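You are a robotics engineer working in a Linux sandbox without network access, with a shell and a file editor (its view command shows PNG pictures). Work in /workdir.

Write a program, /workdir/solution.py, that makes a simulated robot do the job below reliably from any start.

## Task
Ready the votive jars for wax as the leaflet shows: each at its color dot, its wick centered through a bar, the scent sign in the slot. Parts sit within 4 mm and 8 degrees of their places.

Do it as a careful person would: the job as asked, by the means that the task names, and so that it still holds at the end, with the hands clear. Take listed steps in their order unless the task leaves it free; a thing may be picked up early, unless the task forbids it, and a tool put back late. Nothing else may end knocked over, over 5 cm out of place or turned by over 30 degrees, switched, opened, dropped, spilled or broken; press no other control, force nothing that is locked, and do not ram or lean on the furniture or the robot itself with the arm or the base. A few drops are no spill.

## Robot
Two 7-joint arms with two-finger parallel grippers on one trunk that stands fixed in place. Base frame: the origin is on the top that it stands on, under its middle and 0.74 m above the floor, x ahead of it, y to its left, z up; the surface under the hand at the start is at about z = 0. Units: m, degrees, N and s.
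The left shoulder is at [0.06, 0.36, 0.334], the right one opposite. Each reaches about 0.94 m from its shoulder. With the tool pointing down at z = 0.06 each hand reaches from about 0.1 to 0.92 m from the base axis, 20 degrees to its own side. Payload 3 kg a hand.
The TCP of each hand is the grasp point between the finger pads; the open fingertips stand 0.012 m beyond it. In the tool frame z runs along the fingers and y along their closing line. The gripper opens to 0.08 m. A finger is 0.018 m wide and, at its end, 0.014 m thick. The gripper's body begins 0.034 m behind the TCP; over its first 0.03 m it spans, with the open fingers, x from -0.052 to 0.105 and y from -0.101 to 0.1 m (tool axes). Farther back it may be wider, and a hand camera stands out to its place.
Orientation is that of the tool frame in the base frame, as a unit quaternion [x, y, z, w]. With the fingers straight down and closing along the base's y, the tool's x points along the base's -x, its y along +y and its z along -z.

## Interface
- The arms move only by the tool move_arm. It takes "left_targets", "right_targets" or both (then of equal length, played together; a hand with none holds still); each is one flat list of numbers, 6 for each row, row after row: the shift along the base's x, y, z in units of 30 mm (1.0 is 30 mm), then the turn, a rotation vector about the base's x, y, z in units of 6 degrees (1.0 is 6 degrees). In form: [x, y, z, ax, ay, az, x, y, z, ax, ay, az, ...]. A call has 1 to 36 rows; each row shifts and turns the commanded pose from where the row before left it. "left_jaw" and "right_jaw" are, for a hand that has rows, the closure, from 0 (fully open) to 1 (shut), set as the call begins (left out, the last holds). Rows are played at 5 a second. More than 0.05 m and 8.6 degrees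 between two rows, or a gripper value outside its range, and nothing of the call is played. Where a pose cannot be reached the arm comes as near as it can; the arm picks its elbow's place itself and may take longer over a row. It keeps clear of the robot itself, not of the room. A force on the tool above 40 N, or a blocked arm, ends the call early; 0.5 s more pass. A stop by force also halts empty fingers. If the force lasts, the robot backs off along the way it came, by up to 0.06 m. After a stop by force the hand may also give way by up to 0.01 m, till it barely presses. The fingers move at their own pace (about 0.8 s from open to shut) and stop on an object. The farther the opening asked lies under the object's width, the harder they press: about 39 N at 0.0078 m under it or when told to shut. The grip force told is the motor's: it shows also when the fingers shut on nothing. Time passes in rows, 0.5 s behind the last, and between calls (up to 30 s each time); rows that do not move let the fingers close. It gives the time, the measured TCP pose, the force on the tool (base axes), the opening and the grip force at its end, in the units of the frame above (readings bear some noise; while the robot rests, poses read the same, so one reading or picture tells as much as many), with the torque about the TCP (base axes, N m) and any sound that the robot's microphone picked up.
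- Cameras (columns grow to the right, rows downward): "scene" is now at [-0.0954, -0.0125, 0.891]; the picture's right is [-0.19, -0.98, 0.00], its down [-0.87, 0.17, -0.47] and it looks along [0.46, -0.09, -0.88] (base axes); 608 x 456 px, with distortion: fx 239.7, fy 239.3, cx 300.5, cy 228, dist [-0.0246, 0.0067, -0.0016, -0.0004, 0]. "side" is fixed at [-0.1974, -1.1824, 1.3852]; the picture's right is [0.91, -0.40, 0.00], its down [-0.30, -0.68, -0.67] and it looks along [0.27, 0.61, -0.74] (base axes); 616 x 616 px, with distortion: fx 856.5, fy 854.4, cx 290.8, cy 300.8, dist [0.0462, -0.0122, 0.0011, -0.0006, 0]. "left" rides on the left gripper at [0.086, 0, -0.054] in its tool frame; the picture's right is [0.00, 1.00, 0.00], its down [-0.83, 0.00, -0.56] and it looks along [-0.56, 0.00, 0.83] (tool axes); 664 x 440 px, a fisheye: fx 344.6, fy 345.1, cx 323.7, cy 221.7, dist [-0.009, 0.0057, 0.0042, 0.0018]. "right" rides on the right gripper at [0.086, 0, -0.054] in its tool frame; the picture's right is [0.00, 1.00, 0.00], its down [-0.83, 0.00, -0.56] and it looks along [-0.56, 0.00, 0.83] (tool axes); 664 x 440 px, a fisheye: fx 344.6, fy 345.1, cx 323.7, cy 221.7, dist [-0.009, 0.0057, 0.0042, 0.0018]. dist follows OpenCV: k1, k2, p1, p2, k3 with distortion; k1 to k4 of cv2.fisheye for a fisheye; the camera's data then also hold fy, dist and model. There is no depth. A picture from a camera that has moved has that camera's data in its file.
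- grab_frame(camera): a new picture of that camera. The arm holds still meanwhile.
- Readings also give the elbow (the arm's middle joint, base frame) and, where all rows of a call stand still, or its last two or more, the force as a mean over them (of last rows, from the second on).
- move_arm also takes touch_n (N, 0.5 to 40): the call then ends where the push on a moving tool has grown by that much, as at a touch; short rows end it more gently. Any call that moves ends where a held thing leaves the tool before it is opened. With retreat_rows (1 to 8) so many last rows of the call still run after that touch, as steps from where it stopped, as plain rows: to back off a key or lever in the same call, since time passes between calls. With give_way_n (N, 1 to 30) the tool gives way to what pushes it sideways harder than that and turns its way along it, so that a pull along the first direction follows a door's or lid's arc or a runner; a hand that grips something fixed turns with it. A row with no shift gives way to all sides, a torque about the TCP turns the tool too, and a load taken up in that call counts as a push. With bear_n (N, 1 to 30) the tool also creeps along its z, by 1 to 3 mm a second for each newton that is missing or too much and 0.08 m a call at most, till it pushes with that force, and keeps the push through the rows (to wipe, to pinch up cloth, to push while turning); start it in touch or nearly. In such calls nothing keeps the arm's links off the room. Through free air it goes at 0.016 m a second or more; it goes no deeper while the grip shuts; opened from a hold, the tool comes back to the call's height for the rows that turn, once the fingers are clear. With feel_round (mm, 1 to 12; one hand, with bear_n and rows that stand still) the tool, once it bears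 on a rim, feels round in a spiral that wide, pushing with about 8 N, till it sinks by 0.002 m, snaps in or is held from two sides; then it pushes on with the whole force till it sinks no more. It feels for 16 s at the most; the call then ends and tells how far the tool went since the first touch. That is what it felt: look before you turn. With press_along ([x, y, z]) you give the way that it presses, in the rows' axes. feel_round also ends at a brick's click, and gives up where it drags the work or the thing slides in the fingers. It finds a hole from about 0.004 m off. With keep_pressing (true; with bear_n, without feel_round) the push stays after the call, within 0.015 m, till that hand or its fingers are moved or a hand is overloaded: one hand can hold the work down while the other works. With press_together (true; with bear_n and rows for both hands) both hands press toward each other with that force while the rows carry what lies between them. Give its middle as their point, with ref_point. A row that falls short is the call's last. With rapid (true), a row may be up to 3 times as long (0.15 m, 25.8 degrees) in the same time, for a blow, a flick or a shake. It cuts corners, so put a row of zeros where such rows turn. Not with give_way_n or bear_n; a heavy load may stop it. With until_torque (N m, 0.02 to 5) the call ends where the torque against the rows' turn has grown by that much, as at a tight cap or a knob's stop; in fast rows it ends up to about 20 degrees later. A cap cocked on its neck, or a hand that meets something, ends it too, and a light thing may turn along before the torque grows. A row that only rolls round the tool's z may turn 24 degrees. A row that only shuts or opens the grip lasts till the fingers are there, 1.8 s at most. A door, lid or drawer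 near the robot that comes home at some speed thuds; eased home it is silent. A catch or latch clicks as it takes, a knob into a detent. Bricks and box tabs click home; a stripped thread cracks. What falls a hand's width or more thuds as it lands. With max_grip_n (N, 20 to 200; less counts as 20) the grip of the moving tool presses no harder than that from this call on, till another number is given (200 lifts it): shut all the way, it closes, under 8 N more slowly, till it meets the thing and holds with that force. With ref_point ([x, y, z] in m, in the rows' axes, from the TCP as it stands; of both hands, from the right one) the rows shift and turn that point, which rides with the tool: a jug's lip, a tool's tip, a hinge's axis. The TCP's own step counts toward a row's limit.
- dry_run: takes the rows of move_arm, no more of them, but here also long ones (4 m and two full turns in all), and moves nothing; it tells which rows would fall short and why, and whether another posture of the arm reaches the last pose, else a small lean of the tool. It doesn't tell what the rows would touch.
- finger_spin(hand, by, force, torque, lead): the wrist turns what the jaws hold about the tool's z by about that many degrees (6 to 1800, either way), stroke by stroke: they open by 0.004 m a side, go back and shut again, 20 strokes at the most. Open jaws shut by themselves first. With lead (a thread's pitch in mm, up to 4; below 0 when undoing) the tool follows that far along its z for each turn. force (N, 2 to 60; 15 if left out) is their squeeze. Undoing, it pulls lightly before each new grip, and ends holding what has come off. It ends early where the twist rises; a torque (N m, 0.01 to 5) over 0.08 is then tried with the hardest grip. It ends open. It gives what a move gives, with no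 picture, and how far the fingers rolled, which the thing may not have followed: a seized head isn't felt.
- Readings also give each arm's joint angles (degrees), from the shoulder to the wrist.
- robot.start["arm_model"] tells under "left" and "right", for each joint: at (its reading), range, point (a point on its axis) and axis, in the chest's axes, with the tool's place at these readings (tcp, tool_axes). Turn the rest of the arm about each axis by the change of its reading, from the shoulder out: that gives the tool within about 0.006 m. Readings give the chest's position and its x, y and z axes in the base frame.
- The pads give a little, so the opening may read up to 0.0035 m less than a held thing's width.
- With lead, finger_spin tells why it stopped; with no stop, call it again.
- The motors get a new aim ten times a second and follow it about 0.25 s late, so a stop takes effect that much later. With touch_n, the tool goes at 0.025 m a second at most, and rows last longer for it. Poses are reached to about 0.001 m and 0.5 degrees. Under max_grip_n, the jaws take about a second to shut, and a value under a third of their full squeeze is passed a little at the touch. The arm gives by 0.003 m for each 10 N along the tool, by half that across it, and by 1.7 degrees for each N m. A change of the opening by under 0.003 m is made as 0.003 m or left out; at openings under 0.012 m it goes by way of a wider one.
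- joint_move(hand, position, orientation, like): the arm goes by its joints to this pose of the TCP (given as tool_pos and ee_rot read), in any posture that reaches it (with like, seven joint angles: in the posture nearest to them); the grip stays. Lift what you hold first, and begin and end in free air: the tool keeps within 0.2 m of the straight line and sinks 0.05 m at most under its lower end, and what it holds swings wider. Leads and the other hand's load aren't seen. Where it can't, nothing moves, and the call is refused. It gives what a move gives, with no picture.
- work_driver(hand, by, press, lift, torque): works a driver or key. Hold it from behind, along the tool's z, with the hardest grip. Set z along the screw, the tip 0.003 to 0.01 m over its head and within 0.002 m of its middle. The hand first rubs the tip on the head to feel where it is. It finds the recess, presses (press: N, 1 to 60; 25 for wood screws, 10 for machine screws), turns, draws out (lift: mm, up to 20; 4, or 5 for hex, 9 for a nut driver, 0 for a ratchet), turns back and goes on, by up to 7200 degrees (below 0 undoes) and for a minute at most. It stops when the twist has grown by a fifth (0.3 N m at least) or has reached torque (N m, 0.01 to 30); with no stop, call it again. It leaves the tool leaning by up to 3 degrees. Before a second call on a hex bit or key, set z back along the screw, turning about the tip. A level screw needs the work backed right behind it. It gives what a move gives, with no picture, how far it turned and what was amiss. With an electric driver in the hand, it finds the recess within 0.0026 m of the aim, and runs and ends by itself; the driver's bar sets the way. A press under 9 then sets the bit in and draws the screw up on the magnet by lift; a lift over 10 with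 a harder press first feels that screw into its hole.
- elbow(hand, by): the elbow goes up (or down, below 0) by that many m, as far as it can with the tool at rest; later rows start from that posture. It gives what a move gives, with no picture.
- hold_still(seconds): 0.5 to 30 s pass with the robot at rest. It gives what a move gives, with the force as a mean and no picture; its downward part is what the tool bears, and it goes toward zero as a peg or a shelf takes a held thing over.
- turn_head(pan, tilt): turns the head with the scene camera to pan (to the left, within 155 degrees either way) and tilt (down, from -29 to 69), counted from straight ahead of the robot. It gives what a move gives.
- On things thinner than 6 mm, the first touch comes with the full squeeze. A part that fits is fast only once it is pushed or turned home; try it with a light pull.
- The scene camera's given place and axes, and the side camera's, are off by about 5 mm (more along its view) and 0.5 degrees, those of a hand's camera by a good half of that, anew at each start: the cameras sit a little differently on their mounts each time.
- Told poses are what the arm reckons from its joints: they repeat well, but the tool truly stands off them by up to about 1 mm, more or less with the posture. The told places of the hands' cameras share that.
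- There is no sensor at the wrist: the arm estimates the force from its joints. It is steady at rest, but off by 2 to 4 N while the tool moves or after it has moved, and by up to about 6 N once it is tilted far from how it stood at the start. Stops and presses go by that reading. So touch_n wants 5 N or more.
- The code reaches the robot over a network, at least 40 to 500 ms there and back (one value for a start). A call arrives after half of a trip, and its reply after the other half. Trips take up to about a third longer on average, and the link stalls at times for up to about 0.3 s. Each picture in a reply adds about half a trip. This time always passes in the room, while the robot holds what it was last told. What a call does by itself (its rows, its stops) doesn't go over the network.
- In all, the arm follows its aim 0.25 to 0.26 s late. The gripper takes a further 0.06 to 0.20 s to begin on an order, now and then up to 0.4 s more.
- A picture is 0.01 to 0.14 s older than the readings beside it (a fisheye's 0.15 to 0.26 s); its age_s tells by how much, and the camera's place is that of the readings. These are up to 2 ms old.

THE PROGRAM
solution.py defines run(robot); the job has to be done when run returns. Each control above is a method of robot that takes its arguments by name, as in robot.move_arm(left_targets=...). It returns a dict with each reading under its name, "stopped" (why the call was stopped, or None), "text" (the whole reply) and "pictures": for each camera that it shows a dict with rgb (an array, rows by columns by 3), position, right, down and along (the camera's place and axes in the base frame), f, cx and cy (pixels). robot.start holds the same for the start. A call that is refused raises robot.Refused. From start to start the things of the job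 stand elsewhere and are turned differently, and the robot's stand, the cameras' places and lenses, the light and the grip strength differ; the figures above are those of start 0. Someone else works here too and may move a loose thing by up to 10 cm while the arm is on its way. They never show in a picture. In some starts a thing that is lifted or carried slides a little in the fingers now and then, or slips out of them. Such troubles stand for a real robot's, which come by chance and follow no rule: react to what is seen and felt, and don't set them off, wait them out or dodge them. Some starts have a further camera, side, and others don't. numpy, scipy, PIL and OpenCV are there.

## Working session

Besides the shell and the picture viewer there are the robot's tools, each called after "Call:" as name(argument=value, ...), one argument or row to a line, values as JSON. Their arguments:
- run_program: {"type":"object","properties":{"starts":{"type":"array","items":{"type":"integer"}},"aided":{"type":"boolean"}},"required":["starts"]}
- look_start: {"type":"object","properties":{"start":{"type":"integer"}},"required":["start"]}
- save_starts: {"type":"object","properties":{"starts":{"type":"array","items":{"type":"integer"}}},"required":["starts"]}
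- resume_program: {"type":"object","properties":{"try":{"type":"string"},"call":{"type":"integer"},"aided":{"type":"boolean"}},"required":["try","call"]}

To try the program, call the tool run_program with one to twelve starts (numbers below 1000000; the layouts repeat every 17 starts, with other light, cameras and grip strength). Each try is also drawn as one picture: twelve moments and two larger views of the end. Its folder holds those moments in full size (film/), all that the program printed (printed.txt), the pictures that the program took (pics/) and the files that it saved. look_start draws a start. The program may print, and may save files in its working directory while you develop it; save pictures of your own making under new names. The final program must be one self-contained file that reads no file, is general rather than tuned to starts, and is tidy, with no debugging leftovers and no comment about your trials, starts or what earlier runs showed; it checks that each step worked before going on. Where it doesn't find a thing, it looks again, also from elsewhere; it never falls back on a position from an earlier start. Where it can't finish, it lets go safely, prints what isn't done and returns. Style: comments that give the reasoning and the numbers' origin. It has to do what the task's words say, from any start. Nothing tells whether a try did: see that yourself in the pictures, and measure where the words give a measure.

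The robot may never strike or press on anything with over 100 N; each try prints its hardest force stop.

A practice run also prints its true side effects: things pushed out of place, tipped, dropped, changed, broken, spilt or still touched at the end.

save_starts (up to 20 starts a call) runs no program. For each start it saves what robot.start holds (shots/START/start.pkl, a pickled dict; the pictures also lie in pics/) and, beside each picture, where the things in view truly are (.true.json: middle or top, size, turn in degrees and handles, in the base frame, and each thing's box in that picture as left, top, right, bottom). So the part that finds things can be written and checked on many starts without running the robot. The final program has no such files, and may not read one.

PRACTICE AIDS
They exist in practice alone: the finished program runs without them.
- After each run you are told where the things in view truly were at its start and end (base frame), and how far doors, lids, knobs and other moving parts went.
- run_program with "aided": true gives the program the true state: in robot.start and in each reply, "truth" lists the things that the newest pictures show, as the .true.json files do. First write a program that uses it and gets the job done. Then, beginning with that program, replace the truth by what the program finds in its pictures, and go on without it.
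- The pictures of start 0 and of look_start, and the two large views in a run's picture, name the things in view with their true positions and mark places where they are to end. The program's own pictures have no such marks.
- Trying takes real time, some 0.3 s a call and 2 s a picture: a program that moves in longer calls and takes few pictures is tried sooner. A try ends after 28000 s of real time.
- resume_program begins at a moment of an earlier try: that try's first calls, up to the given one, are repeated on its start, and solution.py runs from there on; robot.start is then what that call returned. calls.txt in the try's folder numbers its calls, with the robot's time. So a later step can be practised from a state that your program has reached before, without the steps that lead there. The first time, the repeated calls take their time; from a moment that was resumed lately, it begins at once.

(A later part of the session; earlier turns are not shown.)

```bash
cd /workdir; cat src/50_arm.py
```

```text
# ----------------------------------------------------------------------------
# Moving an arm
# ----------------------------------------------------------------------------

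class Trouble(Exception):
    """A step did not work; the message tells what was seen or felt."""


class NoWay(Trouble):
    """No free way was found, and nothing has moved."""


TRAVEL_GAP = 0.016      # kept from everything in free air: pose errors and cut corners
ROW_LENGTH, ROW_TURN = 0.04, 8.0        # a row may have 0.05 m and 8.6 degrees
HOVER = 0.05            # this far back from a grip, the fingertips are clear of the thing
PARTS_HEIGHT = 0.12     # no part reaches higher, even a wick that stands on the tray
SHIFT_UNIT, TURN_UNIT, MOST_ROWS = 0.03, 6.0, 36


def rows_between(poses):
    shifts = np.diff(poses[:, :3, 3], axis=0) / SHIFT_UNIT
    turns = Rotation.from_matrix(poses[1:, :3, :3] @ poses[:-1, :3, :3].transpose(0, 2, 1))
    return np.hstack([shifts, turns.as_rotvec(degrees=True) / TURN_UNIT])


def straight(start, goal, step):
    """Poses on the straight line, both ends included."""
    distance, angle = apart(start, goal)
    shares = np.linspace(0, 1, 1 + max(1, math.ceil(max(distance / step, angle / ROW_TURN))))
    spin = Rotation.from_matrix(goal[:3, :3] @ start[:3, :3].T).as_rotvec()
    poses = np.tile(start, (len(shares), 1, 1))
    poses[:, :3, :3] = Rotation.from_rotvec(np.outer(shares, spin)).as_matrix() @ start[:3, :3]
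    poses[:, :3, 3] += np.outer(shares, goal[:3, 3] - start[:3, 3])
    return poses


class Arm:
    def __init__(self, bench, hand):
        self.bench, self.hand = bench, hand
        start = bench.robot.start
        told = start["arm_model"][hand]
        self.model = ArmModel(told, start["chest position"])
        self.pose = pose_of(self.model.chest + told["tcp"],
                            Rotation.from_matrix(np.array(told["tool_axes"]).T).as_matrix())
        self.mount = inverse(self.pose) @ camera_pose(start["pictures"][hand])
        self.camera = Camera()
        self.load, self.grip = None, None   # what is held, and its pose in the tool frame
        self.width, self.source = 0.0, None     # the width held, and where the load stood
        self.way_out = None                 # from among things, the pose in free air
        self.at_rest = True
        self.parked_solids = []

    def reading(self, name):
        return self.bench.readings[f"{self.hand}_{name}"]

    @property
    def opening(self):
        return self.reading("opening")

    def holds(self):
        """The pads give a little, and empty fingers read about 0."""
        return max(self.width - 0.0035, 0.001) < self.opening < self.width + 0.002

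    def own_solids(self):
        links = self.model.links(self.reading("joint angles"))
        return links + placed(HAND_BODY + fingers(self.opening), self.pose)

    def carried(self):
        load = placed(self.load.shape.solids, self.grip) if self.load else []
        return HAND_BODY + fingers(self.opening) + load

    def judge(self, poses, carried, obstacles, enough=0.03):
        """Ease and least gap of arm, hand and load at each pose."""
        ease, gaps = self.model.room(poses, obstacles, enough)
        hand = clearance(poses, carried, obstacles + self.model.pedestal, enough)
        return ease, np.minimum(gaps, hand)

    def grade(self, poses, opening, obstacles, rise, planning=True):
        """What it costs to work at each pose: infinite where it can't be done.

        An empty hand comes and goes along its fingers; a load goes straight up or down by rise.
        A plan keeps some room in reserve, since a thing is never held just as planned.
        """
        # Fingers at most 80 degrees from straight down, closing within 28 degrees of level.
        down, least_ease, least_gap = (0.17, 0.05, 0.003) if planning else (0.07, -0.1, 0.0005)
        costs = np.where((-poses[:, 2, 2] > down) & (np.abs(poses[:, 2, 1]) < 0.47), 0, np.inf)
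        for up, back in ((0, 0), (0, HOVER), (rise, 0), (0, HOVER / 2), (rise / 2, 0)):
            index = np.flatnonzero(np.isfinite(costs))
            if not len(index):
                break
            trial = shift(z=up) @ poses[index] @ shift(z=-back)
            ease, gaps = self.judge(trial, HAND_BODY, obstacles, 0.02)
            tips = clearance(trial, fingers(opening), obstacles, 0.005)
            cost = 1.5 * (1 - ease) ** 2 + 2.5 * (1 - gaps / 0.02) ** 2 + (1 - tips / 0.005) ** 2 / 2
            cost[(ease < least_ease) | (gaps < least_gap) | (tips < least_gap - 0.0023)] = np.inf
            costs[index] = np.maximum(costs[index], cost)
        return costs

    # Ways are planned in (radius, azimuth, height, yaw against the azimuth, pitch, roll)
    # about the shoulder. A line in these goes round the pedestal and winds no joint up.

    def _polar(self, pose):
        x, y, z, yaw, pitch, roll = states_of(pose)[0]
        offset = (x, y) - self.model.shoulder[:2]
        return np.array([norm(offset), heading(offset), z, wrap(yaw - heading(offset)), pitch, roll])

    def _poses(self, polar):
        radius, azimuth, z, yaw, pitch, roll = np.atleast_2d(polar).T
        x = self.model.shoulder[0] + radius * np.cos(np.radians(azimuth))
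        y = self.model.shoulder[1] + radius * np.sin(np.radians(azimuth))
        return tool_poses(np.stack([x, y, z, yaw + azimuth, pitch, roll], 1))

    @staticmethod
    def _extent(a, b):
        """Upper bounds of the tool's travel and turn between polar states."""
        step = b - a
        arc = np.maximum(a[..., 0], b[..., 0]) * np.radians(step[..., 1])
        return (np.sqrt(step[..., 0] ** 2 + arc ** 2 + step[..., 2] ** 2),
                np.hypot(step[..., 1] + step[..., 3], step[..., 4]) + np.abs(step[..., 5]))

    def _leg(self, a, b, step, angle):
        travel, turning = self._extent(a, b)
        return self._poses(np.linspace(a, b, 1 + max(1, math.ceil(max(travel / step,
                                                                      turning / angle)))))

    def route(self, start, goal, carried, obstacles):
        """The shortest free chain of polar states over a few likely ones, or None."""
        ends = np.array([self._polar(start), self._polar(goal)])
        nodes = list(ends)
        for height in (0.07, 0.11, 0.15, 0.2, 0.27, 0.36, 0.46):
            for radius, azimuth, z, yaw, pitch, roll in ends:
                if height > z - 0.02:
                    nodes += [(radius, azimuth, height, yaw, pitch, roll),
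                              (np.clip(radius, 0.36, 0.5), azimuth, height, yaw, pitch / 2, 0)]
            middle = ends.mean(0)
            nodes += [(radius, middle[1], height, middle[3], middle[4], 0)
                      for radius in (0.28, 0.38, 0.5)]
        nodes = np.array(nodes, float)
        end_poses = self._poses(ends)
        end_ease, end_gaps = self.judge(end_poses, carried, obstacles)
        if end_ease[1] < -0.1 or end_gaps[1] < 0:
            return None

        def is_free(poses):
            # Either end may be tighter than free air; the demand grows away from it.
            away = norm(poses[:, None, :3, 3] - end_poses[:, :3, 3])
            ease, gaps = self.judge(poses, carried, obstacles, TRAVEL_GAP)
            return ((gaps >= np.minimum(TRAVEL_GAP, (end_gaps - 0.002 + away / 8).min(1)))
                    & (ease >= np.minimum(0.1, (end_ease - 0.1 + away).min(1))))

        nodes = np.vstack([ends, nodes[2:][is_free(self._poses(nodes[2:]))]])
        travel, turning = self._extent(nodes[:, None], nodes[None])
        costs = np.hypot(travel, turning * ROW_LENGTH / ROW_TURN / 2) + 0.02
        proven = set()
        for _ in range(120):
            totals, before = dijkstra(costs, indices=0, return_predecessors=True)
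            if np.isinf(totals[1]):
                break
            chain = [1]
            while chain[0]:
                chain.insert(0, before[chain[0]])
            for leg in zip(chain, chain[1:]):
                if leg not in proven and not is_free(self._leg(*nodes[list(leg)], 0.015, 6)).all():
                    costs[leg] = costs[leg[::-1]] = np.inf
                    break
                proven.add(leg)
            else:
                return nodes[chain]
        return None

    def reaches(self, poses):
        """Asks the robot whether it could follow these poses from where it stands."""
        keep = np.unique(np.linspace(0, len(poses) - 1, MOST_ROWS).round().astype(int))
        rows = rows_between(np.concatenate([[self.pose], poses[keep]]))
        reply = self.bench.robot.dry_run(**{f"{self.hand}_targets": rows.ravel().tolist()})
        return not any("fall short" in key for key in reply)

    def play(self, rows, **options):
        """Plays rows; returns why the robot stopped early, if it did."""
        stopped = None
        for first in range(0, len(rows), MOST_ROWS):
            part = np.ravel(rows[first:first + MOST_ROWS]).tolist()
            self.at_rest = False
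            self.bench.readings = self.bench.robot.move_arm(**{f"{self.hand}_targets": part},
                                                            **options)
            self.pose = pose_of(self.reading("tool_pos"),
                                Rotation.from_quat(self.reading("ee_rot")).as_matrix())
            stopped = self.bench.readings["stopped"]
            if stopped:
                break
        return stopped

    def slide(self, goal, step=0.02, **options):
        """Goes straight to a pose; returns why it stopped early, if it did."""
        return self.play(rows_between(straight(self.pose, goal, step)), **options)

    def come_out(self):
        if self.way_out is not None:
            self.slide(self.way_out, 0.012)
            self.way_out = None

    def rise_clear(self):
        """Goes straight up till the hand is above anything that may stand on the table."""
        self.come_out()
        lowest = min(apply(self.pose @ solid.pose, solid.samples)[:, 2].min() - solid.pad
                     for solid in self.carried())
        if lowest < PARTS_HEIGHT + TRAVEL_GAP:
            self.slide(shift(z=PARTS_HEIGHT + TRAVEL_GAP - lowest) @ self.pose)

    def travel(self, goal, opening=None):
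        """Goes to a pose through free air, with the empty fingers going to an opening."""
        self.come_out()
        carried = self.carried() + (fingers(opening) if opening is not None else [])
        chain = self.route(self.pose, goal, carried, self.bench.obstacles(self))
        if chain is None:
            raise NoWay(f"the {self.hand} hand has no free way")
        # Each leg repeats the pose before it: that row of rest keeps the corner sharp.
        step = ROW_LENGTH * (0.7 if self.load else 1)
        poses = np.concatenate([self._leg(a, b, step, ROW_TURN) for a, b in zip(chain, chain[1:])])
        if not self.reaches(poses[1:]):
            raise NoWay(f"the {self.hand} arm would fall short")
        options = {} if opening is None else {f"{self.hand}_jaw": 1 - opening / FULL_OPENING}
        stopped = self.play(rows_between(poses), **options)
        distance, angle = apart(self.pose, goal)
        if stopped or distance > 0.008 or angle > 3:
            raise Trouble(f"the {self.hand} hand ended {1000 * distance:.0f} mm and "
                          f"{angle:.0f} degrees off its goal ({stopped or 'no stop'})")

    def set_fingers(self, opening, **options):
        """The rows of rest cover the gripper's delay and its slow, force-limited closing."""
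        options[f"{self.hand}_jaw"] = float(np.clip(1 - opening / FULL_OPENING, 0, 1))
        self.play(np.zeros((7 if opening == 0 else 3, 6)), **options)

    def look(self):
        """A picture at rest. It is up to 0.26 s old, and the arm as much behind its aim."""
        if not self.at_rest:
            self.bench.readings = self.bench.robot.hold_still(seconds=0.5)
            self.at_rest = True
        picture = self.bench.robot.grab_frame(camera=self.hand)["pictures"][self.hand]
        # The camera's place is told more finely than the tool's.
        self.pose = camera_pose(picture) @ inverse(self.mount)
        other = self.bench.other(self)
        screens = placed(HAND_BODY[:3] + fingers(self.opening), self.pose, 0.001)
        screens += self.model.links(self.reading("joint angles"))
        screens += placed(other.own_solids(), np.eye(4), 0.002)
        screens += placed(self.model.pedestal + other.model.pedestal + HEAD_POST, np.eye(4), 0.006)
        return View(picture, self.camera, screens)

    def pose_to_see(self, point, distance, yaw, pitch):
        """The tool's pose that shows a point in the open upper part of the picture."""
        pose = tool_poses((0, 0, 0, yaw, pitch, 0))[0]
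        seen = apply(pose @ self.mount, distance * unit(np.array([0, -0.1, 1])))
        return shift(*point - seen) @ pose

    @property
    def parking_pose(self):
        """High in front of the shoulder, so that the other arm passes below."""
        return tool_poses((*self.model.shoulder[:2] + (0.30, 0), 0.52, 0, 30, 0))[0]

    @property
    def is_parked(self):
        return apart(self.pose, self.parking_pose)[0] < 0.02

    def park(self):
        if not self.is_parked:
            self.travel(self.parking_pose)
        self.parked_solids = self.own_solids()
```

```bash
cd /workdir; cat src/60_bench.py; ls runs/018_start13; cat runs/018_start13/printed.txt | head -50
```

```text
# ----------------------------------------------------------------------------
# The bench: what is known about the things, and looking for them
# ----------------------------------------------------------------------------

class Thing:
    def __init__(self, shape, pose):
        self.shape, self.pose = shape, pose
        self.is_vouched = False     # seen just now from several sides

    def solids(self, pad=0.0):
        return placed(self.shape.solids, self.pose, pad)

    @property
    def middle(self):
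        return apply(self.pose, self.shape.middle)


# A pose of an arm's tool for looking at something, and the direction of that look.
Viewpoint = collections.namedtuple("Viewpoint", "merit arm pose ray")

STOCK = {**dict.fromkeys(JARS.values(), 1), BLOCK: 1, SIGN: 1, BAR: 3, WICK: 3}
TABLE = box((-2, 2), (-2, 2), (-1, 0))
# Where things may be that have not been seen. The leaflet is 0.27 m high.
ANY_PART = box((-2, 2), (-2, 2), (-1, PARTS_HEIGHT))
ANY_LEAFLET = box((0.42, 2), (-2, 2), (-1, 0.28))
# The tray is screwed to the table, so the room is told from it: the wall, and a shelf on that.
BACK_WALL = [box((0.42, 2), (-2, 2), (-1, 2)), box((0.27, 2), (-2, 2), (0.76, 2))]
# The leaflet and the supplies stand behind the parts. One that isn't found keeps its side shut.
PROPS = {LEAFLET: box((0.1, 0.45), (-0.4, 0.4), (0, 0.28)),
         WAX_BOX: box((0.26, 0.45), (0.3, 0.9), (0, 0.15)),
         TIN: box((0.29, 0.45), (-0.9, -0.3), (0, 0.12))}


class Bench:
    def __init__(self, robot):
        self.robot, self.readings = robot, robot.start
        self.arms = [Arm(self, hand) for hand in HANDS]
        self.things, self.unseen = [], [ANY_PART, ANY_LEAFLET]
        self.tray, self.lost, self.shut_off = None, [], []
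        self.known_ys = [y for arm in self.arms for y in (arm.pose[1, 3], arm.model.shoulder[1])]

    def other(self, arm):
        return self.arms[1 - self.arms.index(arm)]

    def all(self, shape):
        return [thing for thing in self.things if thing.shape is shape]

    @contextlib.contextmanager
    def imagining(self, things):
        """For planning ahead: as if these were the things on the table."""
        real, self.things = self.things, things
        try:
            yield
        finally:
            self.things = real

    def solids(self, but=(), pad=0.0):
        return [solid for thing in self.things if thing not in but for solid in thing.solids(pad)]

    def surroundings(self, but=()):
        """Everything but the arms. The room beside the table is unknown, so the arms keep
        within a hand's width and a bit of where things or the robot are known to stand."""
        sides = [box((-2, 2), (max(self.known_ys) + 0.21, 3), (-1, 2)),
                 box((-2, 2), (-3, min(self.known_ys) - 0.24), (-1, 2))]
        wall = placed(BACK_WALL, self.tray.pose if self.tray else shift(0.3))
        return ([TABLE] + wall + sides + self.unseen + self.shut_off
                + placed(HEAD_POST, np.eye(4), 0.008) + self.solids(but))

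    def obstacles(self, arm, but=(), parked=False):
        """What an arm has to keep clear of, with the other arm as it stands or parked."""
        other = self.other(arm)
        links = other.parked_solids if parked else other.own_solids()
        return (self.surroundings([*but, arm.load]) + placed(links, np.eye(4), 0.012)
                + placed(other.model.pedestal, np.eye(4), 0.005))

    def look_from(self, arm, pose):
        """A view from that pose of the tool or a little above, or None where there is no way."""
        self.other(arm).park()
        for rise in (0, 0.06):
            with contextlib.suppress(NoWay):
                arm.travel(shift(z=rise) @ pose, 0.0)
                return arm.look()
        return None

    def overview(self, arm, offset=0.0):
        """From 0.44 m a picture spans the table's middle, or one side's back, far or near part."""
        side = arm.model.shoulder[1]
        places = ((0.34, 0, 34), (0.34, 1.3 * side, -16), (0.36, 1.15 * side, 14), (0.33, side, 42))
        views = [self.look_from(arm, arm.pose_to_see((x, y - np.sign(side) * offset, 0.44), 0, 0, pitch))
                 for x, y, pitch in places]
        return [view for view in views if view]

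    def clear_the_view(self):
        """Both hands go straight up, then to their parking places, the outer one first."""
        for arm in self.arms:
            arm.slide(shift(z=max(0, 0.32 - arm.pose[2, 3])) @ arm.pose)
        arms = sorted(self.arms, key=lambda arm: -abs(arm.pose[1, 3]))
        try:
            arms[0].park()
        except NoWay:
            arms.reverse()
            arms[0].park()
        arms[1].park()

    def find_tray(self, arm, views):
        for offset in (0.1, -0.1, None):
            fits = [fit for view in views for fit in search(TRAY, [view], [])]
            if fits or offset is None:
                break
            views = self.overview(arm, offset)
        if not fits:
            raise Trouble("the tray was not found")
        self.tray = Thing(TRAY, max(fits, key=evidence).pose)
        self.things.append(self.tray)

    def calibrate(self, arm, views):
        """Finds how the camera truly sits on its hand, from views of the tray from all round."""
        middle = apply(self.tray.pose, (0, 0, TRAY_TOP))
        reach, inward = heading(middle - arm.model.shoulder), -np.sign(arm.model.shoulder[1])
        close = [self.look_from(arm, arm.pose_to_see(middle, 0.27, reach + inward * yaw, pitch))
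                 for yaw, pitch in ((-60, 30), (0, 0), (60, 30), (120, 20))]
        views = views + [view for view in close if view]
        fit = fit_outline(TRAY, self.tray.pose, views, [], np.array([.01, .01, .0003, .05, .05, 3]),
                          reaches=(10, 7, 4, 3, 2, 2), camera=arm.camera)
        if fit.sharp < 0.7:
            raise Trouble(f"the {arm.hand} camera's views of the tray do not agree")
        self.tray.pose = shift(*fit.pose[:2, 3]) @ turn("z", heading(fit.pose[:3, 0]))
        return views

    def find_leaflet(self, views):
        """It stands behind the tray and faces the robot."""
        poses = np.array([self.tray.pose @ shift(x, y) @ turn("z", yaw)
                          for x in np.arange(0.08, 0.3, 0.015) for y in np.arange(-0.24, 0.25, 0.03)
                          for yaw in range(-32, 33, 4)])
        patches = [Patches(view, LEAFLET.colour, self.solids()) for view in views]
        best = poses[np.argsort(-colour_scores(LEAFLET, poses, patches, 0.01))[:6]]
        slack = flat_slack(LEAFLET, best[0], 0.012, 3)
        fit = fit_outline(LEAFLET, climb(LEAFLET, best, patches, slack), views,
                          self.solids(), slack)
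        if is_sure(fit):
            self.things.append(Thing(LEAFLET, fit.pose))
        return is_sure(fit)

    def find_supplies(self, views):
        for shape in (WAX_BOX, TIN):
            zone = PROPS[shape].at(self.tray.pose)
            fits = search(shape, views, self.solids(), area=lambda points: zone.distance(points) < 0.1)
            self.things += [Thing(shape, fit.pose) for fit in fits]
        self.shut_off = [zone.at(self.tray.pose) for shape, zone in PROPS.items()
                         if not self.all(shape)]

    def find_sign_in_block(self, views):
        for block in self.all(BLOCK):
            pose = block.pose @ shift(z=SIGN_IN_BLOCK)
            fit = fit_outline(SIGN, pose, views, self.solids(), np.array([1e-3] * 3 + [1, 1, 1]))
            if fit.sharp > 0.4 and fit.colour > 0.1:
                return [fit]
        return []

    def missing(self):
        return {shape: count - len(self.all(shape)) for shape, count in STOCK.items()
                if len(self.all(shape)) < count}

    def add(self, shape, fits, views):
        for fit in fits:
            pose = sprig_up(fit.pose, views, self.solids()) if shape is SIGN else fit.pose
            self.things.append(Thing(shape, pose))
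            self.known_ys += [pose[1, 3]] if shape.grips else []
            note('found', self.things[-1], fit)

    def add_missing(self, views, near=None):
        """Looks for what is missing on the table and, near a point, in any attitude."""
        for shape, count in self.missing().items():
            fits = self.find_sign_in_block(views) if shape is SIGN else []
            fits = fits or search(shape, views, self.solids() + self.shut_off, count)
            poor = [fit for fit in fits if fit.sharp < 0.8 and near is not None]
            self.add(shape, [fit for fit in fits if fit.sharp >= 0.8 or near is None], views)
            if near is not None and shape in self.missing():
                # It may lie on the tray, or in or behind a jar.
                masks = self.solids([self.tray, *self.jars()])
                walls = [solid for jar in self.jars() for solid in placed(JAR_WALL, jar.pose)]
                fallen = search_anyhow(shape, views, [TABLE, *masks, *walls, *self.tray.solids()],
                                       masks, near)
                self.add(shape, sorted(poor + fallen, key=evidence)[-1:], views)

    def survey(self):
        self.clear_the_view()
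        views, close = [], []
        for arm in self.arms[::-1]:
            own = self.overview(arm)
            if not self.tray:
                self.find_tray(arm, own)
            views += own
            if not self.all(LEAFLET) and self.find_leaflet(views):
                self.unseen = [ANY_PART]
            close += self.calibrate(arm, own)[len(own):]
        for leaflet in self.all(LEAFLET):
            leaflet.pose = fit_outline(LEAFLET, leaflet.pose, views + close, self.tray.solids(),
                                       flat_slack(LEAFLET, leaflet.pose, 0.01, 2)).pose
        self.find_supplies(views)
        self.add_missing(views)
        self.unseen = []
        return self.tray.pose, views + close

    def screens_of(self, thing):
        """What can hide a thing. One that is in a jar shows through the jar's mouth."""
        around = [jar for jar in self.jars() if jar is not thing
                  and min(jar.solids()[0].distance(solid.pose[:3, 3]) for solid in thing.solids()) < 0]
        return self.solids([thing] + around) + [
            solid for jar in around for solid in placed(JAR_WALL, jar.pose)]

    def viewpoints(self, thing):
        """Poses of the arms from which a thing would show, with the other arm parked."""
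        points, result = apply(thing.pose, thing.shape.outline[::3, POINT]), []
        screens = self.screens_of(thing) + HEAD_POST
        screens += [solid for arm in self.arms for solid in arm.model.pedestal]
        for arm in self.arms:
            reach = heading(thing.middle - arm.model.shoulder)
            poses = np.array([arm.pose_to_see(thing.middle, distance, reach + yaw, pitch)
                              for distance in (0.24, 0.3, 0.37) for pitch in (-20, 0, 20, 40)
                              for yaw in range(-150, 151, 25)])
            ease, gaps = arm.judge(poses, HAND_BODY + fingers(0), self.obstacles(arm, parked=True))
            for index in np.flatnonzero((gaps > 0.02) & (ease > 0.2)):
                eye = (poses[index] @ arm.mount)[:3, 3]
                share = 1 - hidden_from(eye, points, screens).mean()
                merit = share - norm(eye - thing.middle) - 0.2 * (1 - ease[index])
                result.append(Viewpoint(merit, arm, poses[index], unit(thing.middle - eye)))
        return result

    def views_of(self, thing, count):
        """Views of a thing, or of where it was, from directions far apart."""
        viewpoints, views = self.viewpoints(thing), []

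        def merit(point):
            angles = [angle_between(point.ray, thing.middle - view.pose[:3, 3]) for view in views]
            return (point.merit + min(angles + [50]) / 60 - 0.3 * apart(point.pose, point.arm.pose)[0]
                    - 0.3 * (not self.other(point.arm).is_parked))

        for _ in range(count):
            tries = (self.look_from(point.arm, point.pose)
                     for point in sorted(viewpoints, key=merit, reverse=True)[:6])
            views += list(itertools.islice(filter(None, tries), 1))
        return views

    def refit(self, thing, views):
        """Fits a thing anew where it should be, and keeps the pose if the fit is sure."""
        shape, pose, solids = thing.shape, thing.pose, self.screens_of(thing)
        # What a view leaves open, such as a thin thing's distance, stays as it was known.
        fit = first = fit_outline(shape, pose, views, solids, flat_slack(shape, pose, 0.0015, 1.5),
                                  reaches=(6, 4, 3, 2))
        if fit.sharp < 0.85:
            moved_fit = follow(shape, pose, views, solids, flat_slack(shape, pose, 0.005, 5))
            moved_fit = settled(shape, likeliest(fit, moved_fit), views, solids)
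            fit = moved_fit if quality(moved_fit) > 0.95 else fit
        if is_sure(fit):
            thing.pose = shape.nearest(fit.pose, pose)
        note('refit', thing, first, '' if fit is first else fit, '' if is_sure(fit) else 'GONE' if is_gone(fit) else 'UNSURE')
        return fit

    def lose(self, thing):
        self.things.remove(thing)
        self.lost.append(thing)

    def check(self, things, views, strict=False):
        """Refits the things that the views should show; tells whether none of them is lost.

        A thing is lost if it is plainly gone. With strict, any doubt is enough, unless
        it has just been seen from several sides.
        """
        count = len(self.lost)
        for thing in things:
            near = [view for view in views if norm(thing.middle - view.pose[:3, 3]) < 0.45]
            shows = near and rate(thing.shape, thing.pose, near, self.screens_of(thing)).points > 20
            must_show = strict and not thing.is_vouched
            if shows or must_show:
                fit = self.refit(thing, near or views)
                if not is_sure(fit) and (must_show or is_gone(fit)):
                    self.lose(thing)
        return len(self.lost) == count

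    def parts(self):
        return [thing for thing in self.things if thing.shape.grips]

    def jars(self):
        return [thing for thing in self.things if thing.shape in JARS.values()]

    def is_over_tray(self, point):
        return self.tray.solids()[0].distance(np.r_[point[:2], TRAY_TOP / 2]) < 0

    def on_table(self):
        return [thing for thing in self.parts() if not self.is_over_tray(thing.middle)]

    def tray_shift(self, view):
        """How the tray stands in a close view, against where the survey has it."""
        fit = fit_outline(TRAY, self.tray.pose, [view], self.solids([self.tray]),
                          np.array([0.001, 0.001, 0.0005, 0.05, 0.05, 0.1]))
        note('tray', fit, np.round((fit.pose - self.tray.pose)[:3, 3] * 1000, 1))
        return fit.pose @ inverse(self.tray.pose) if fit.sharp > 0.6 and fit.points > 25 else np.eye(4)

    def look_round(self, thing):
        """Looks from four sides at a thing or its last place, for all that may have moved."""
        views = self.views_of(thing, 4)
        if not views:
            return
        self.check([other for other in self.parts() if norm(other.middle - thing.middle) < 0.2],
                   views)
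        for each in list(self.lost):
            if each.shape in self.missing() and is_sure(self.refit(each, views)):
                each.is_vouched = True
                self.lost.remove(each)
                self.things.append(each)
        self.add_missing(views, thing.middle)

    def find_lost(self):
        """Looks for missing parts round where they were, then on the tray, then all over."""
        for arm in self.arms:
            arm.rise_clear()
        self.unseen = [ANY_PART]
        while self.lost:
            thing = self.lost[0]
            if thing.shape in self.missing():
                self.look_round(thing)
            self.lost = [each for each in self.lost if each is not thing]
        for offset in (0.12, None, -0.08, 0):
            if self.missing() and offset is None:
                self.look_round(self.tray)
            elif self.missing():
                self.add_missing([view for arm in self.arms for view in self.overview(arm, offset)])
        self.unseen = []
calls.txt
film
film.png
pics
pics.pkl
printed.txt
solution.py
p0 [407.9  -5.9  88.9]
0 hover [-0.2  0.1  0. ] cam [ 408.2 -107.    85.9] end [-0.3  0.3 -1.8] True
-0.5 hover [-0.5  0.1  0. ] cam [ 407.9 -107.2   85.8] end [-1.2 -0.3 -1.8] True
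-1 hover [-1.4  0.6  0.3] cam [ 407.1 -106.7   86.3] end [-1.5  0.5 -1.7] True
-1.5 hover [-1.6  0.6  0.3] cam [ 407.2 -106.7   86.4] end [-1.4  0.8 -1.9] True
-2 hover [-2.1 -0.2  0.8] cam [ 406.4 -107.6   86.8] end [-2.4  0.7 -2. ] True
-2.5 hover [-2.6  0.4  0.7] cam [ 406.3 -106.6   86.4] end [-2.5  0.4 -2.2] True
0.5 hover [ 0.9 -0.5  0.3] cam [ 409.5 -107.6   86.1] end [ 1.1 -0.6 -2. ] True
1 hover [ 0.9 -0.4 -0.7] cam [ 409.3 -107.8   85.4] end [ 0.8 -0.6 -2. ] True
1.5 hover [ 1.7  0.2 -0.1] cam [ 410.3 -107.    85.9] end [ 1.6  0.2 -2.1] True
2 hover [ 1.7 -0.8  0.5] cam [ 410.3 -108.3   86.5] end [ 2.3 -0.1 -2. ] True
feel 0 [ -0.8  -7.3 -15. ] 10.100000000000023 None clock: 497.6
left_tool_pos: [0.3597, 0.3602, 0.5206]
left_ee_rot: [-0.001, 0.966, 0.001, -0.26]
left_wrist_force: [-0.7, 1.3, -1.1]
left_mean force: [-0.3, 1.41, -0.97]
left_ft_torque: [0.03, -0.01, -0.06]
left_opening: 0.0402
left_grasp_force: 0.1
left_joint angles: [8.0, -24.6, -6.1, 113.6, -1.2, 120.9, 2.9]
left_elbow: [0.0051, 0.3759, 0.6561]
right_tool_pos: [0.4071, -0.0132, 0.0739]
right_ee_rot: [-0.675, 0.675, 0.207, 0.213]
right_wrist_force: [-0.1, -1.6, 8.4]
right_mean force: [-1.93, -0
feel 2.0 [ 2.3  3.3 -4.5] 17.19999999999999 None clock: 519.0
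left_tool_pos: [0.3597, 0.3601, 0.5206]
left_ee_rot: [-0.001, 0.966, 0.001, -0.259]
left_wrist_force: [-0.5, 1.2, -1.0]
left_mean force: [-0.43, 1.26, -1.0]
left_ft_torque: [0.03, 0.01, -0.06]
left_opening: 0.0402
left_grasp_force: 0.0
left_joint angles: [7.9, -24.6, -6.1, 113.6, -1.2, 120.9, 2.9]
left_elbow: [0.0051, 0.3759, 0.6561]
right_tool_pos: [0.4102, -0.0026, 0.0844]
right_ee_rot: [0.682, -0.67, -0.209, -0.208]
right_wrist_force: [-1.6, -2.5, 8.8]
right_mean force: [-1.25, -
```

```bash
cd /workdir; cat runs/018_start13/solution.py | tail -50; grep -n -i -E "sign|down" runs/017_start13/notes.txt | tail -70
```

```text
import numpy as np, pickle
def run(robot):
    np.set_printoptions(precision=2,suppress=True)
    r=robot.start; P=lambda r:np.array(r['right_tool_pos']); p0=P(r); pics=[]
    def go(r,goal,n,**k):
        d=(goal-P(r))/0.03/n
        return robot.move_arm(right_targets=[*d,0,0,0]*n,**k)
    print('p0',p0*1000)
    for dx in (0,-0.5,-1,-1.5,-2,-2.5,0.5,1,1.5,2):
        g=p0+(dx/1000,0,0)
        r=go(r,g+(0,0,0.003),2); r=go(r,g,2,touch_n=9); r=robot.hold_still(seconds=0.5); a=P(r)
        pic=robot.grab_frame(camera='right')['pictures']['right']; pics.append(pic)
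        r=go(r,g-(0,0,0.008),4,touch_n=9)
        print(dx,'hover',(a-p0)*1000,'cam',np.array(pic['position'])*1000,'end',(P(r)-p0)*1000,bool(r['stopped']))
        r=go(r,P(r)*(1,1,0)+(0,0,p0[2]+0.003),3)
    for dx in (0,2.0):
        g=p0+(dx/1000,0,0)
        r=go(r,g,2); r=go(r,g-(0,0,0.008),4,touch_n=9); t=r['clock']
        r=robot.move_arm(right_targets=[0]*12,bear_n=8,feel_round=3,press_along=[0,0,-1])
        print('feel',dx,(P(r)-p0)*1000,r['clock']-t,r['stopped'],r['text'][:500])
        pics.append(robot.grab_frame(camera='right')['pictures']['right'])
        r=go(r,P(r)*(1,1,0)+(0,0,p0[2]+0.003),5)
    pickle.dump(pics,open('pics.pkl','wb'))
19:[86 p18 127s cpu43] down [-0.1 -0.5 17.2] None [-1.5, 0.3, -2.5]
20:[87 p18 128s cpu43] down [-0.1 0.3 14.7] None [0.7, -0.6, -2.0]
21:[88 p18 130s cpu43] down [ 0.2 -0. 0.3] stopped in row 9 (left hand): the force on the too [-0.8, 2.3, -1.5]
31:[109 p23 158s cpu45] down [ 0.4 -0.1 16.8] None [-1.9, 0.4, -3.0]
32:[110 p23 159s cpu45] down [ 0.3 -0.5 15.9] None [-1.1, 0.7, -3.9]
33:[111 p23 161s cpu45] down [-0.3 -0.1 -0.2] stopped in row 9 (left hand): the force on the too [-3.4, 2.4, 0.1]
42:[132 p28 184s cpu46] down [-0.2 0.6 18.2] None [-0.1, 1.6, -3.0]
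43:[133 p28 185s cpu46] down [ 0.5 -0.6 14.2] None [0.0, 1.1, -3.3]
44:[134 p28 188s cpu46] down [-0.6 0.3 -0. ] stopped in row 9 (left hand): the force on the too [-0.8, -0.4, -2.4]
54:[155 p33 216s cpu52] down [-1.2 -0.7 59.4] None [-1.6, 0.9, 0.2]
55:[156 p33 217s cpu52] down [ 0.3 0.5 57.1] None [-1.9, 1.1, -1.4]
56:[157 p33 224s cpu52] down [ 0.3 -0. -0.5] None [-1.8, 3.3, 6.0]
57:[158 p33 225s cpu52] down [ 0.5 -0.4 -0.8] stopped in row 3 (left hand): the force on the too [-1.4, 2.8, 0.8]
62:[167 p35 236s cpu55] refit sign err[0.8 0.6 1.3] y0.3 t0/0 s1.00c0.92n46 
69:[179 p38 250s cpu56] down [-1.5 0.1 59.9] None [-0.6, 1.1, -0.5]
70:[180 p38 251s cpu56] down [-0.7 0.4 57.6] None [-1.0, -0.3, -0.4]
71:[181 p38 258s cpu56] down [-0.6 -1.1 0.2] stopped in row 30 (left hand): the force on the to [-1.8, 0.4, 0.8]
85:[203 p43 286s cpu58] down [-0.6 0.2 60. ] None [-1.7, 1.3, 0.9]
86:[204 p43 286s cpu58] down [ 1. 0.1 57.1] None [0.2, 2.7, -0.1]
87:[205 p43 293s cpu58] down [ 0.3 -0. 1.8] stopped in row 30 (left hand): the force on the to [-1.8, 3.0, -1.8]
92:[215 p45 306s cpu59] refit sign err[0.7 1.1 1.1] y0.3 t0/0 s1.00c1.00n31 
101:[227 p48 323s cpu60] down [-0.4 -0.6 41.7] None [-0.5, 0.6, -0.6]
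102:[228 p48 324s cpu60] down [ 0.2 0.2 39.2] None [-1.2, 0.0, -2.2]
103:[229 p48 329s cpu60] down [ 0.7 -0. 0.6] stopped in row 21 (left hand): the force on the to [0.0, -0.2, -0.8]
117:[250 p53 359s cpu62] down [ 1. 0.6 42.6] None [-2.3, 0.4, -0.4]
118:[251 p53 360s cpu62] down [-0.6 -0.4 38.6] None [-0.9, -0.1, 1.1]
119:[252 p53 365s cpu62] down [-0.2 -0.3 1. ] None [-1.8, 1.8, 7.2]
120:[253 p53 366s cpu62] down [ 0.6 -0.7 0.4] stopped in row 4 (left hand): the force on the too [-1.2, 0.0, 1.1]
130:[276 p58 393s cpu63] down [ 0.1 0.3 42.4] None [-0.7, -1.2, -0.4]
131:[277 p58 394s cpu63] down [-0.1 -0.1 38.5] None [0.0, -0.6, -0.6]
132:[278 p58 399s cpu63] down [0.1 0.1 0.7] None [-1.9, -1.7, 6.5]
133:[279 p58 400s cpu63] down [0.6 0.6 0.3] stopped in row 3 (right hand): the force on the to [-0.7, -1.1, 0.8]
136:[283 p59 404s cpu64] plan sign 3.1 right [ 0.4567 -0.2258 0.0726 91.1821 -29.8665 -0.3312] -> [0.4088 0.0299 0.01 ]
137:[288 p60 410s cpu64] refit sign err[0.3 1.2 1.3] y0.0 t0/0 s1.00c0.99n36 
138:[292 p61 415s cpu64] refit sign err[0.2 1. 1.4] y-0.0 t0/0 s0.88c0.93n26 
140:[296 p62 420s cpu64] load sign err[0. 1.3 0.6] y0.2 t0/0 s0.97c0.87n39 [ 0.3 0.8 -0.1 0.1 -0.2 -0. ] 0.004
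141:[300 p63 425s cpu65] load sign err[-0.2 1.2 1.4] y0.0 t1/0 s0.95c0.84n39 [ 0.2 0. -0.1 -0.1 -0.1 0.1] 0.004
143:[301 p63 427s cpu65] down [-0.7 2. 22.4] None [0.0, 0.0, -0.8]
144:[302 p63 428s cpu65] down [-0.3 1. 17.9] None [0.3, -0.3, -0.3]
145:[303 p63 429s cpu65] down [ 0.3 1.4 16.2] stopped in row 4 (right hand): the force on the to [-0.4, -1.5, 0.2]
146:[308 p64 432s cpu65] load sign err[-0.3 0.9 1. ] y0.0 t0/1 s0.95c0.87n38 [ 0.1 0.1 -0. -0. -0. -0. ] 0.004
148:[309 p64 434s cpu65] down [-0.3 1.7 22.1] None [0.0, -1.3, 0.3]
149:[310 p64 435s cpu65] down [-0.1 1.3 17.8] None [0.3, -1.3, 1.1]
150:[311 p64 436s cpu65] down [-0. 1.5 15.9] stopped in row 4 (right hand): the force on the to [0.4, -0.3, 0.4]
151:[316 p65 439s cpu65] load sign err[-0.4 1.4 1.4] y-0.1 t0/1 s0.92c0.89n38 [-0.1 -0. 0.1 -0.1 0.2 0. ] 0.004
153:[317 p65 441s cpu65] down [-0.4 2.4 22.6] None [0.3, -1.5, -0.7]
154:[318 p65 442s cpu65] down [-0.8 0.9 17.4] None [-0.1, 0.1, -1.0]
155:[319 p65 443s cpu65] down [ 0. 1. 15.6] stopped in row 4 (right hand): the force on the to [-0.2, -0.3, 0.5]
156:[324 p66 446s cpu66] load sign err[-0.9 1.4 0.6] y0.3 t1/1 s0.92c0.83n38 [ 0.2 -0.1 0.1 -0.5 0.1 0.2] 0.004
158:[325 p66 448s cpu66] down [-0.5 1.9 21.9] None [-0.6, 0.4, -0.3]
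159:[326 p66 449s cpu66] down [-0.6 1.5 18.7] None [-0.3, -1.2, 0.1]
160:[327 p66 450s cpu66] down [ 0.1 1.5 15.4] stopped in row 5 (right hand): the force on the to [-0.1, -1.3, 1.1]
161:[332 p67 453s cpu66] load sign err[0. 2. 0.4] y0.1 t1/1 s0.97c0.85n39 [-0.2 -0.1 0.1 -0.1 0.2 0. ] 0.0042
163:[333 p67 455s cpu66] down [-2. 2. 21.9] None [-0.1, -1.0, 0.1]
164:[334 p67 456s cpu66] down [ 0.9 1.4 18.7] None [-1.0, -1.3, -0.2]
165:[335 p67 458s cpu66] down [ 0.4 1.6 15.2] stopped in row 5 (right hand): the force on the to [-0.4, -0.2, -0.7]
166:[340 p68 460s cpu66] load sign err[-0.5 1.6 0.5] y0.0 t0/1 s0.95c0.89n39 [-0.1 0. 0.1 0.1 0.1 -0.1] 0.0042
168:[341 p68 462s cpu66] down [-1. 1.4 22.1] None [0.6, 0.2, 0.4]
169:[342 p68 463s cpu66] down [-0.2 1. 17.8] None [-0.2, -0.9, 0.5]
170:[343 p68 465s cpu66] down [ 0.5 1.3 15.2] stopped in row 4 (right hand): the force on the to [-0.8, -2.1, 0.9]
171:[344 p68 466s cpu66] TROUBLE the sign stops 15 mm above its place
173:[348 p69 479s cpu75] load sign err[-0.5 1.1 1.6] y-0.1 t0/1 s0.82c0.81n39 [ 0.1 -0.1 -0.1 0.3 -0.1 -0.2] 0.0042
174:[349 p69 481s cpu75] down [-0.3 -0.3 5.8] None [-0.9, -1.7, 0.6]
175:[350 p69 482s cpu75] down [ 0.2 -0.3 2.7] None [0.2, -1.3, 0.8]
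176:[351 p69 483s cpu75] down [ 0.6 -0.2 1. ] stopped in row 3 (right hand): the force on the to [-0.4, -2.7, 1.0]
177:[355 p70 487s cpu75] refit sign err[22. 24.2 27. ] y-1.0 t0/90 s0.28c-0.13n71 GONE
178:[372 p74 513s cpu76] refit sign err[22. 24.2 27. ] y-1.0 t0/90 s0.16c-0.02n281 GONE
179:[372 p74 513s cpu77] found sign err[0.6 0.3 0.9] y-0.4 t90/90 s0.99c0.99n312
180:[372 p74 513s cpu78] later sign [ 0.2386 -0.2757 0.0039] inf
181:[372 p74 513s cpu84] plan sign 8.31 left [ 0.2631 -0.2997 0.0157 135.551 -19.9611 -0.0149] -> [ 0.3012 -0.293 0.04 ]
```

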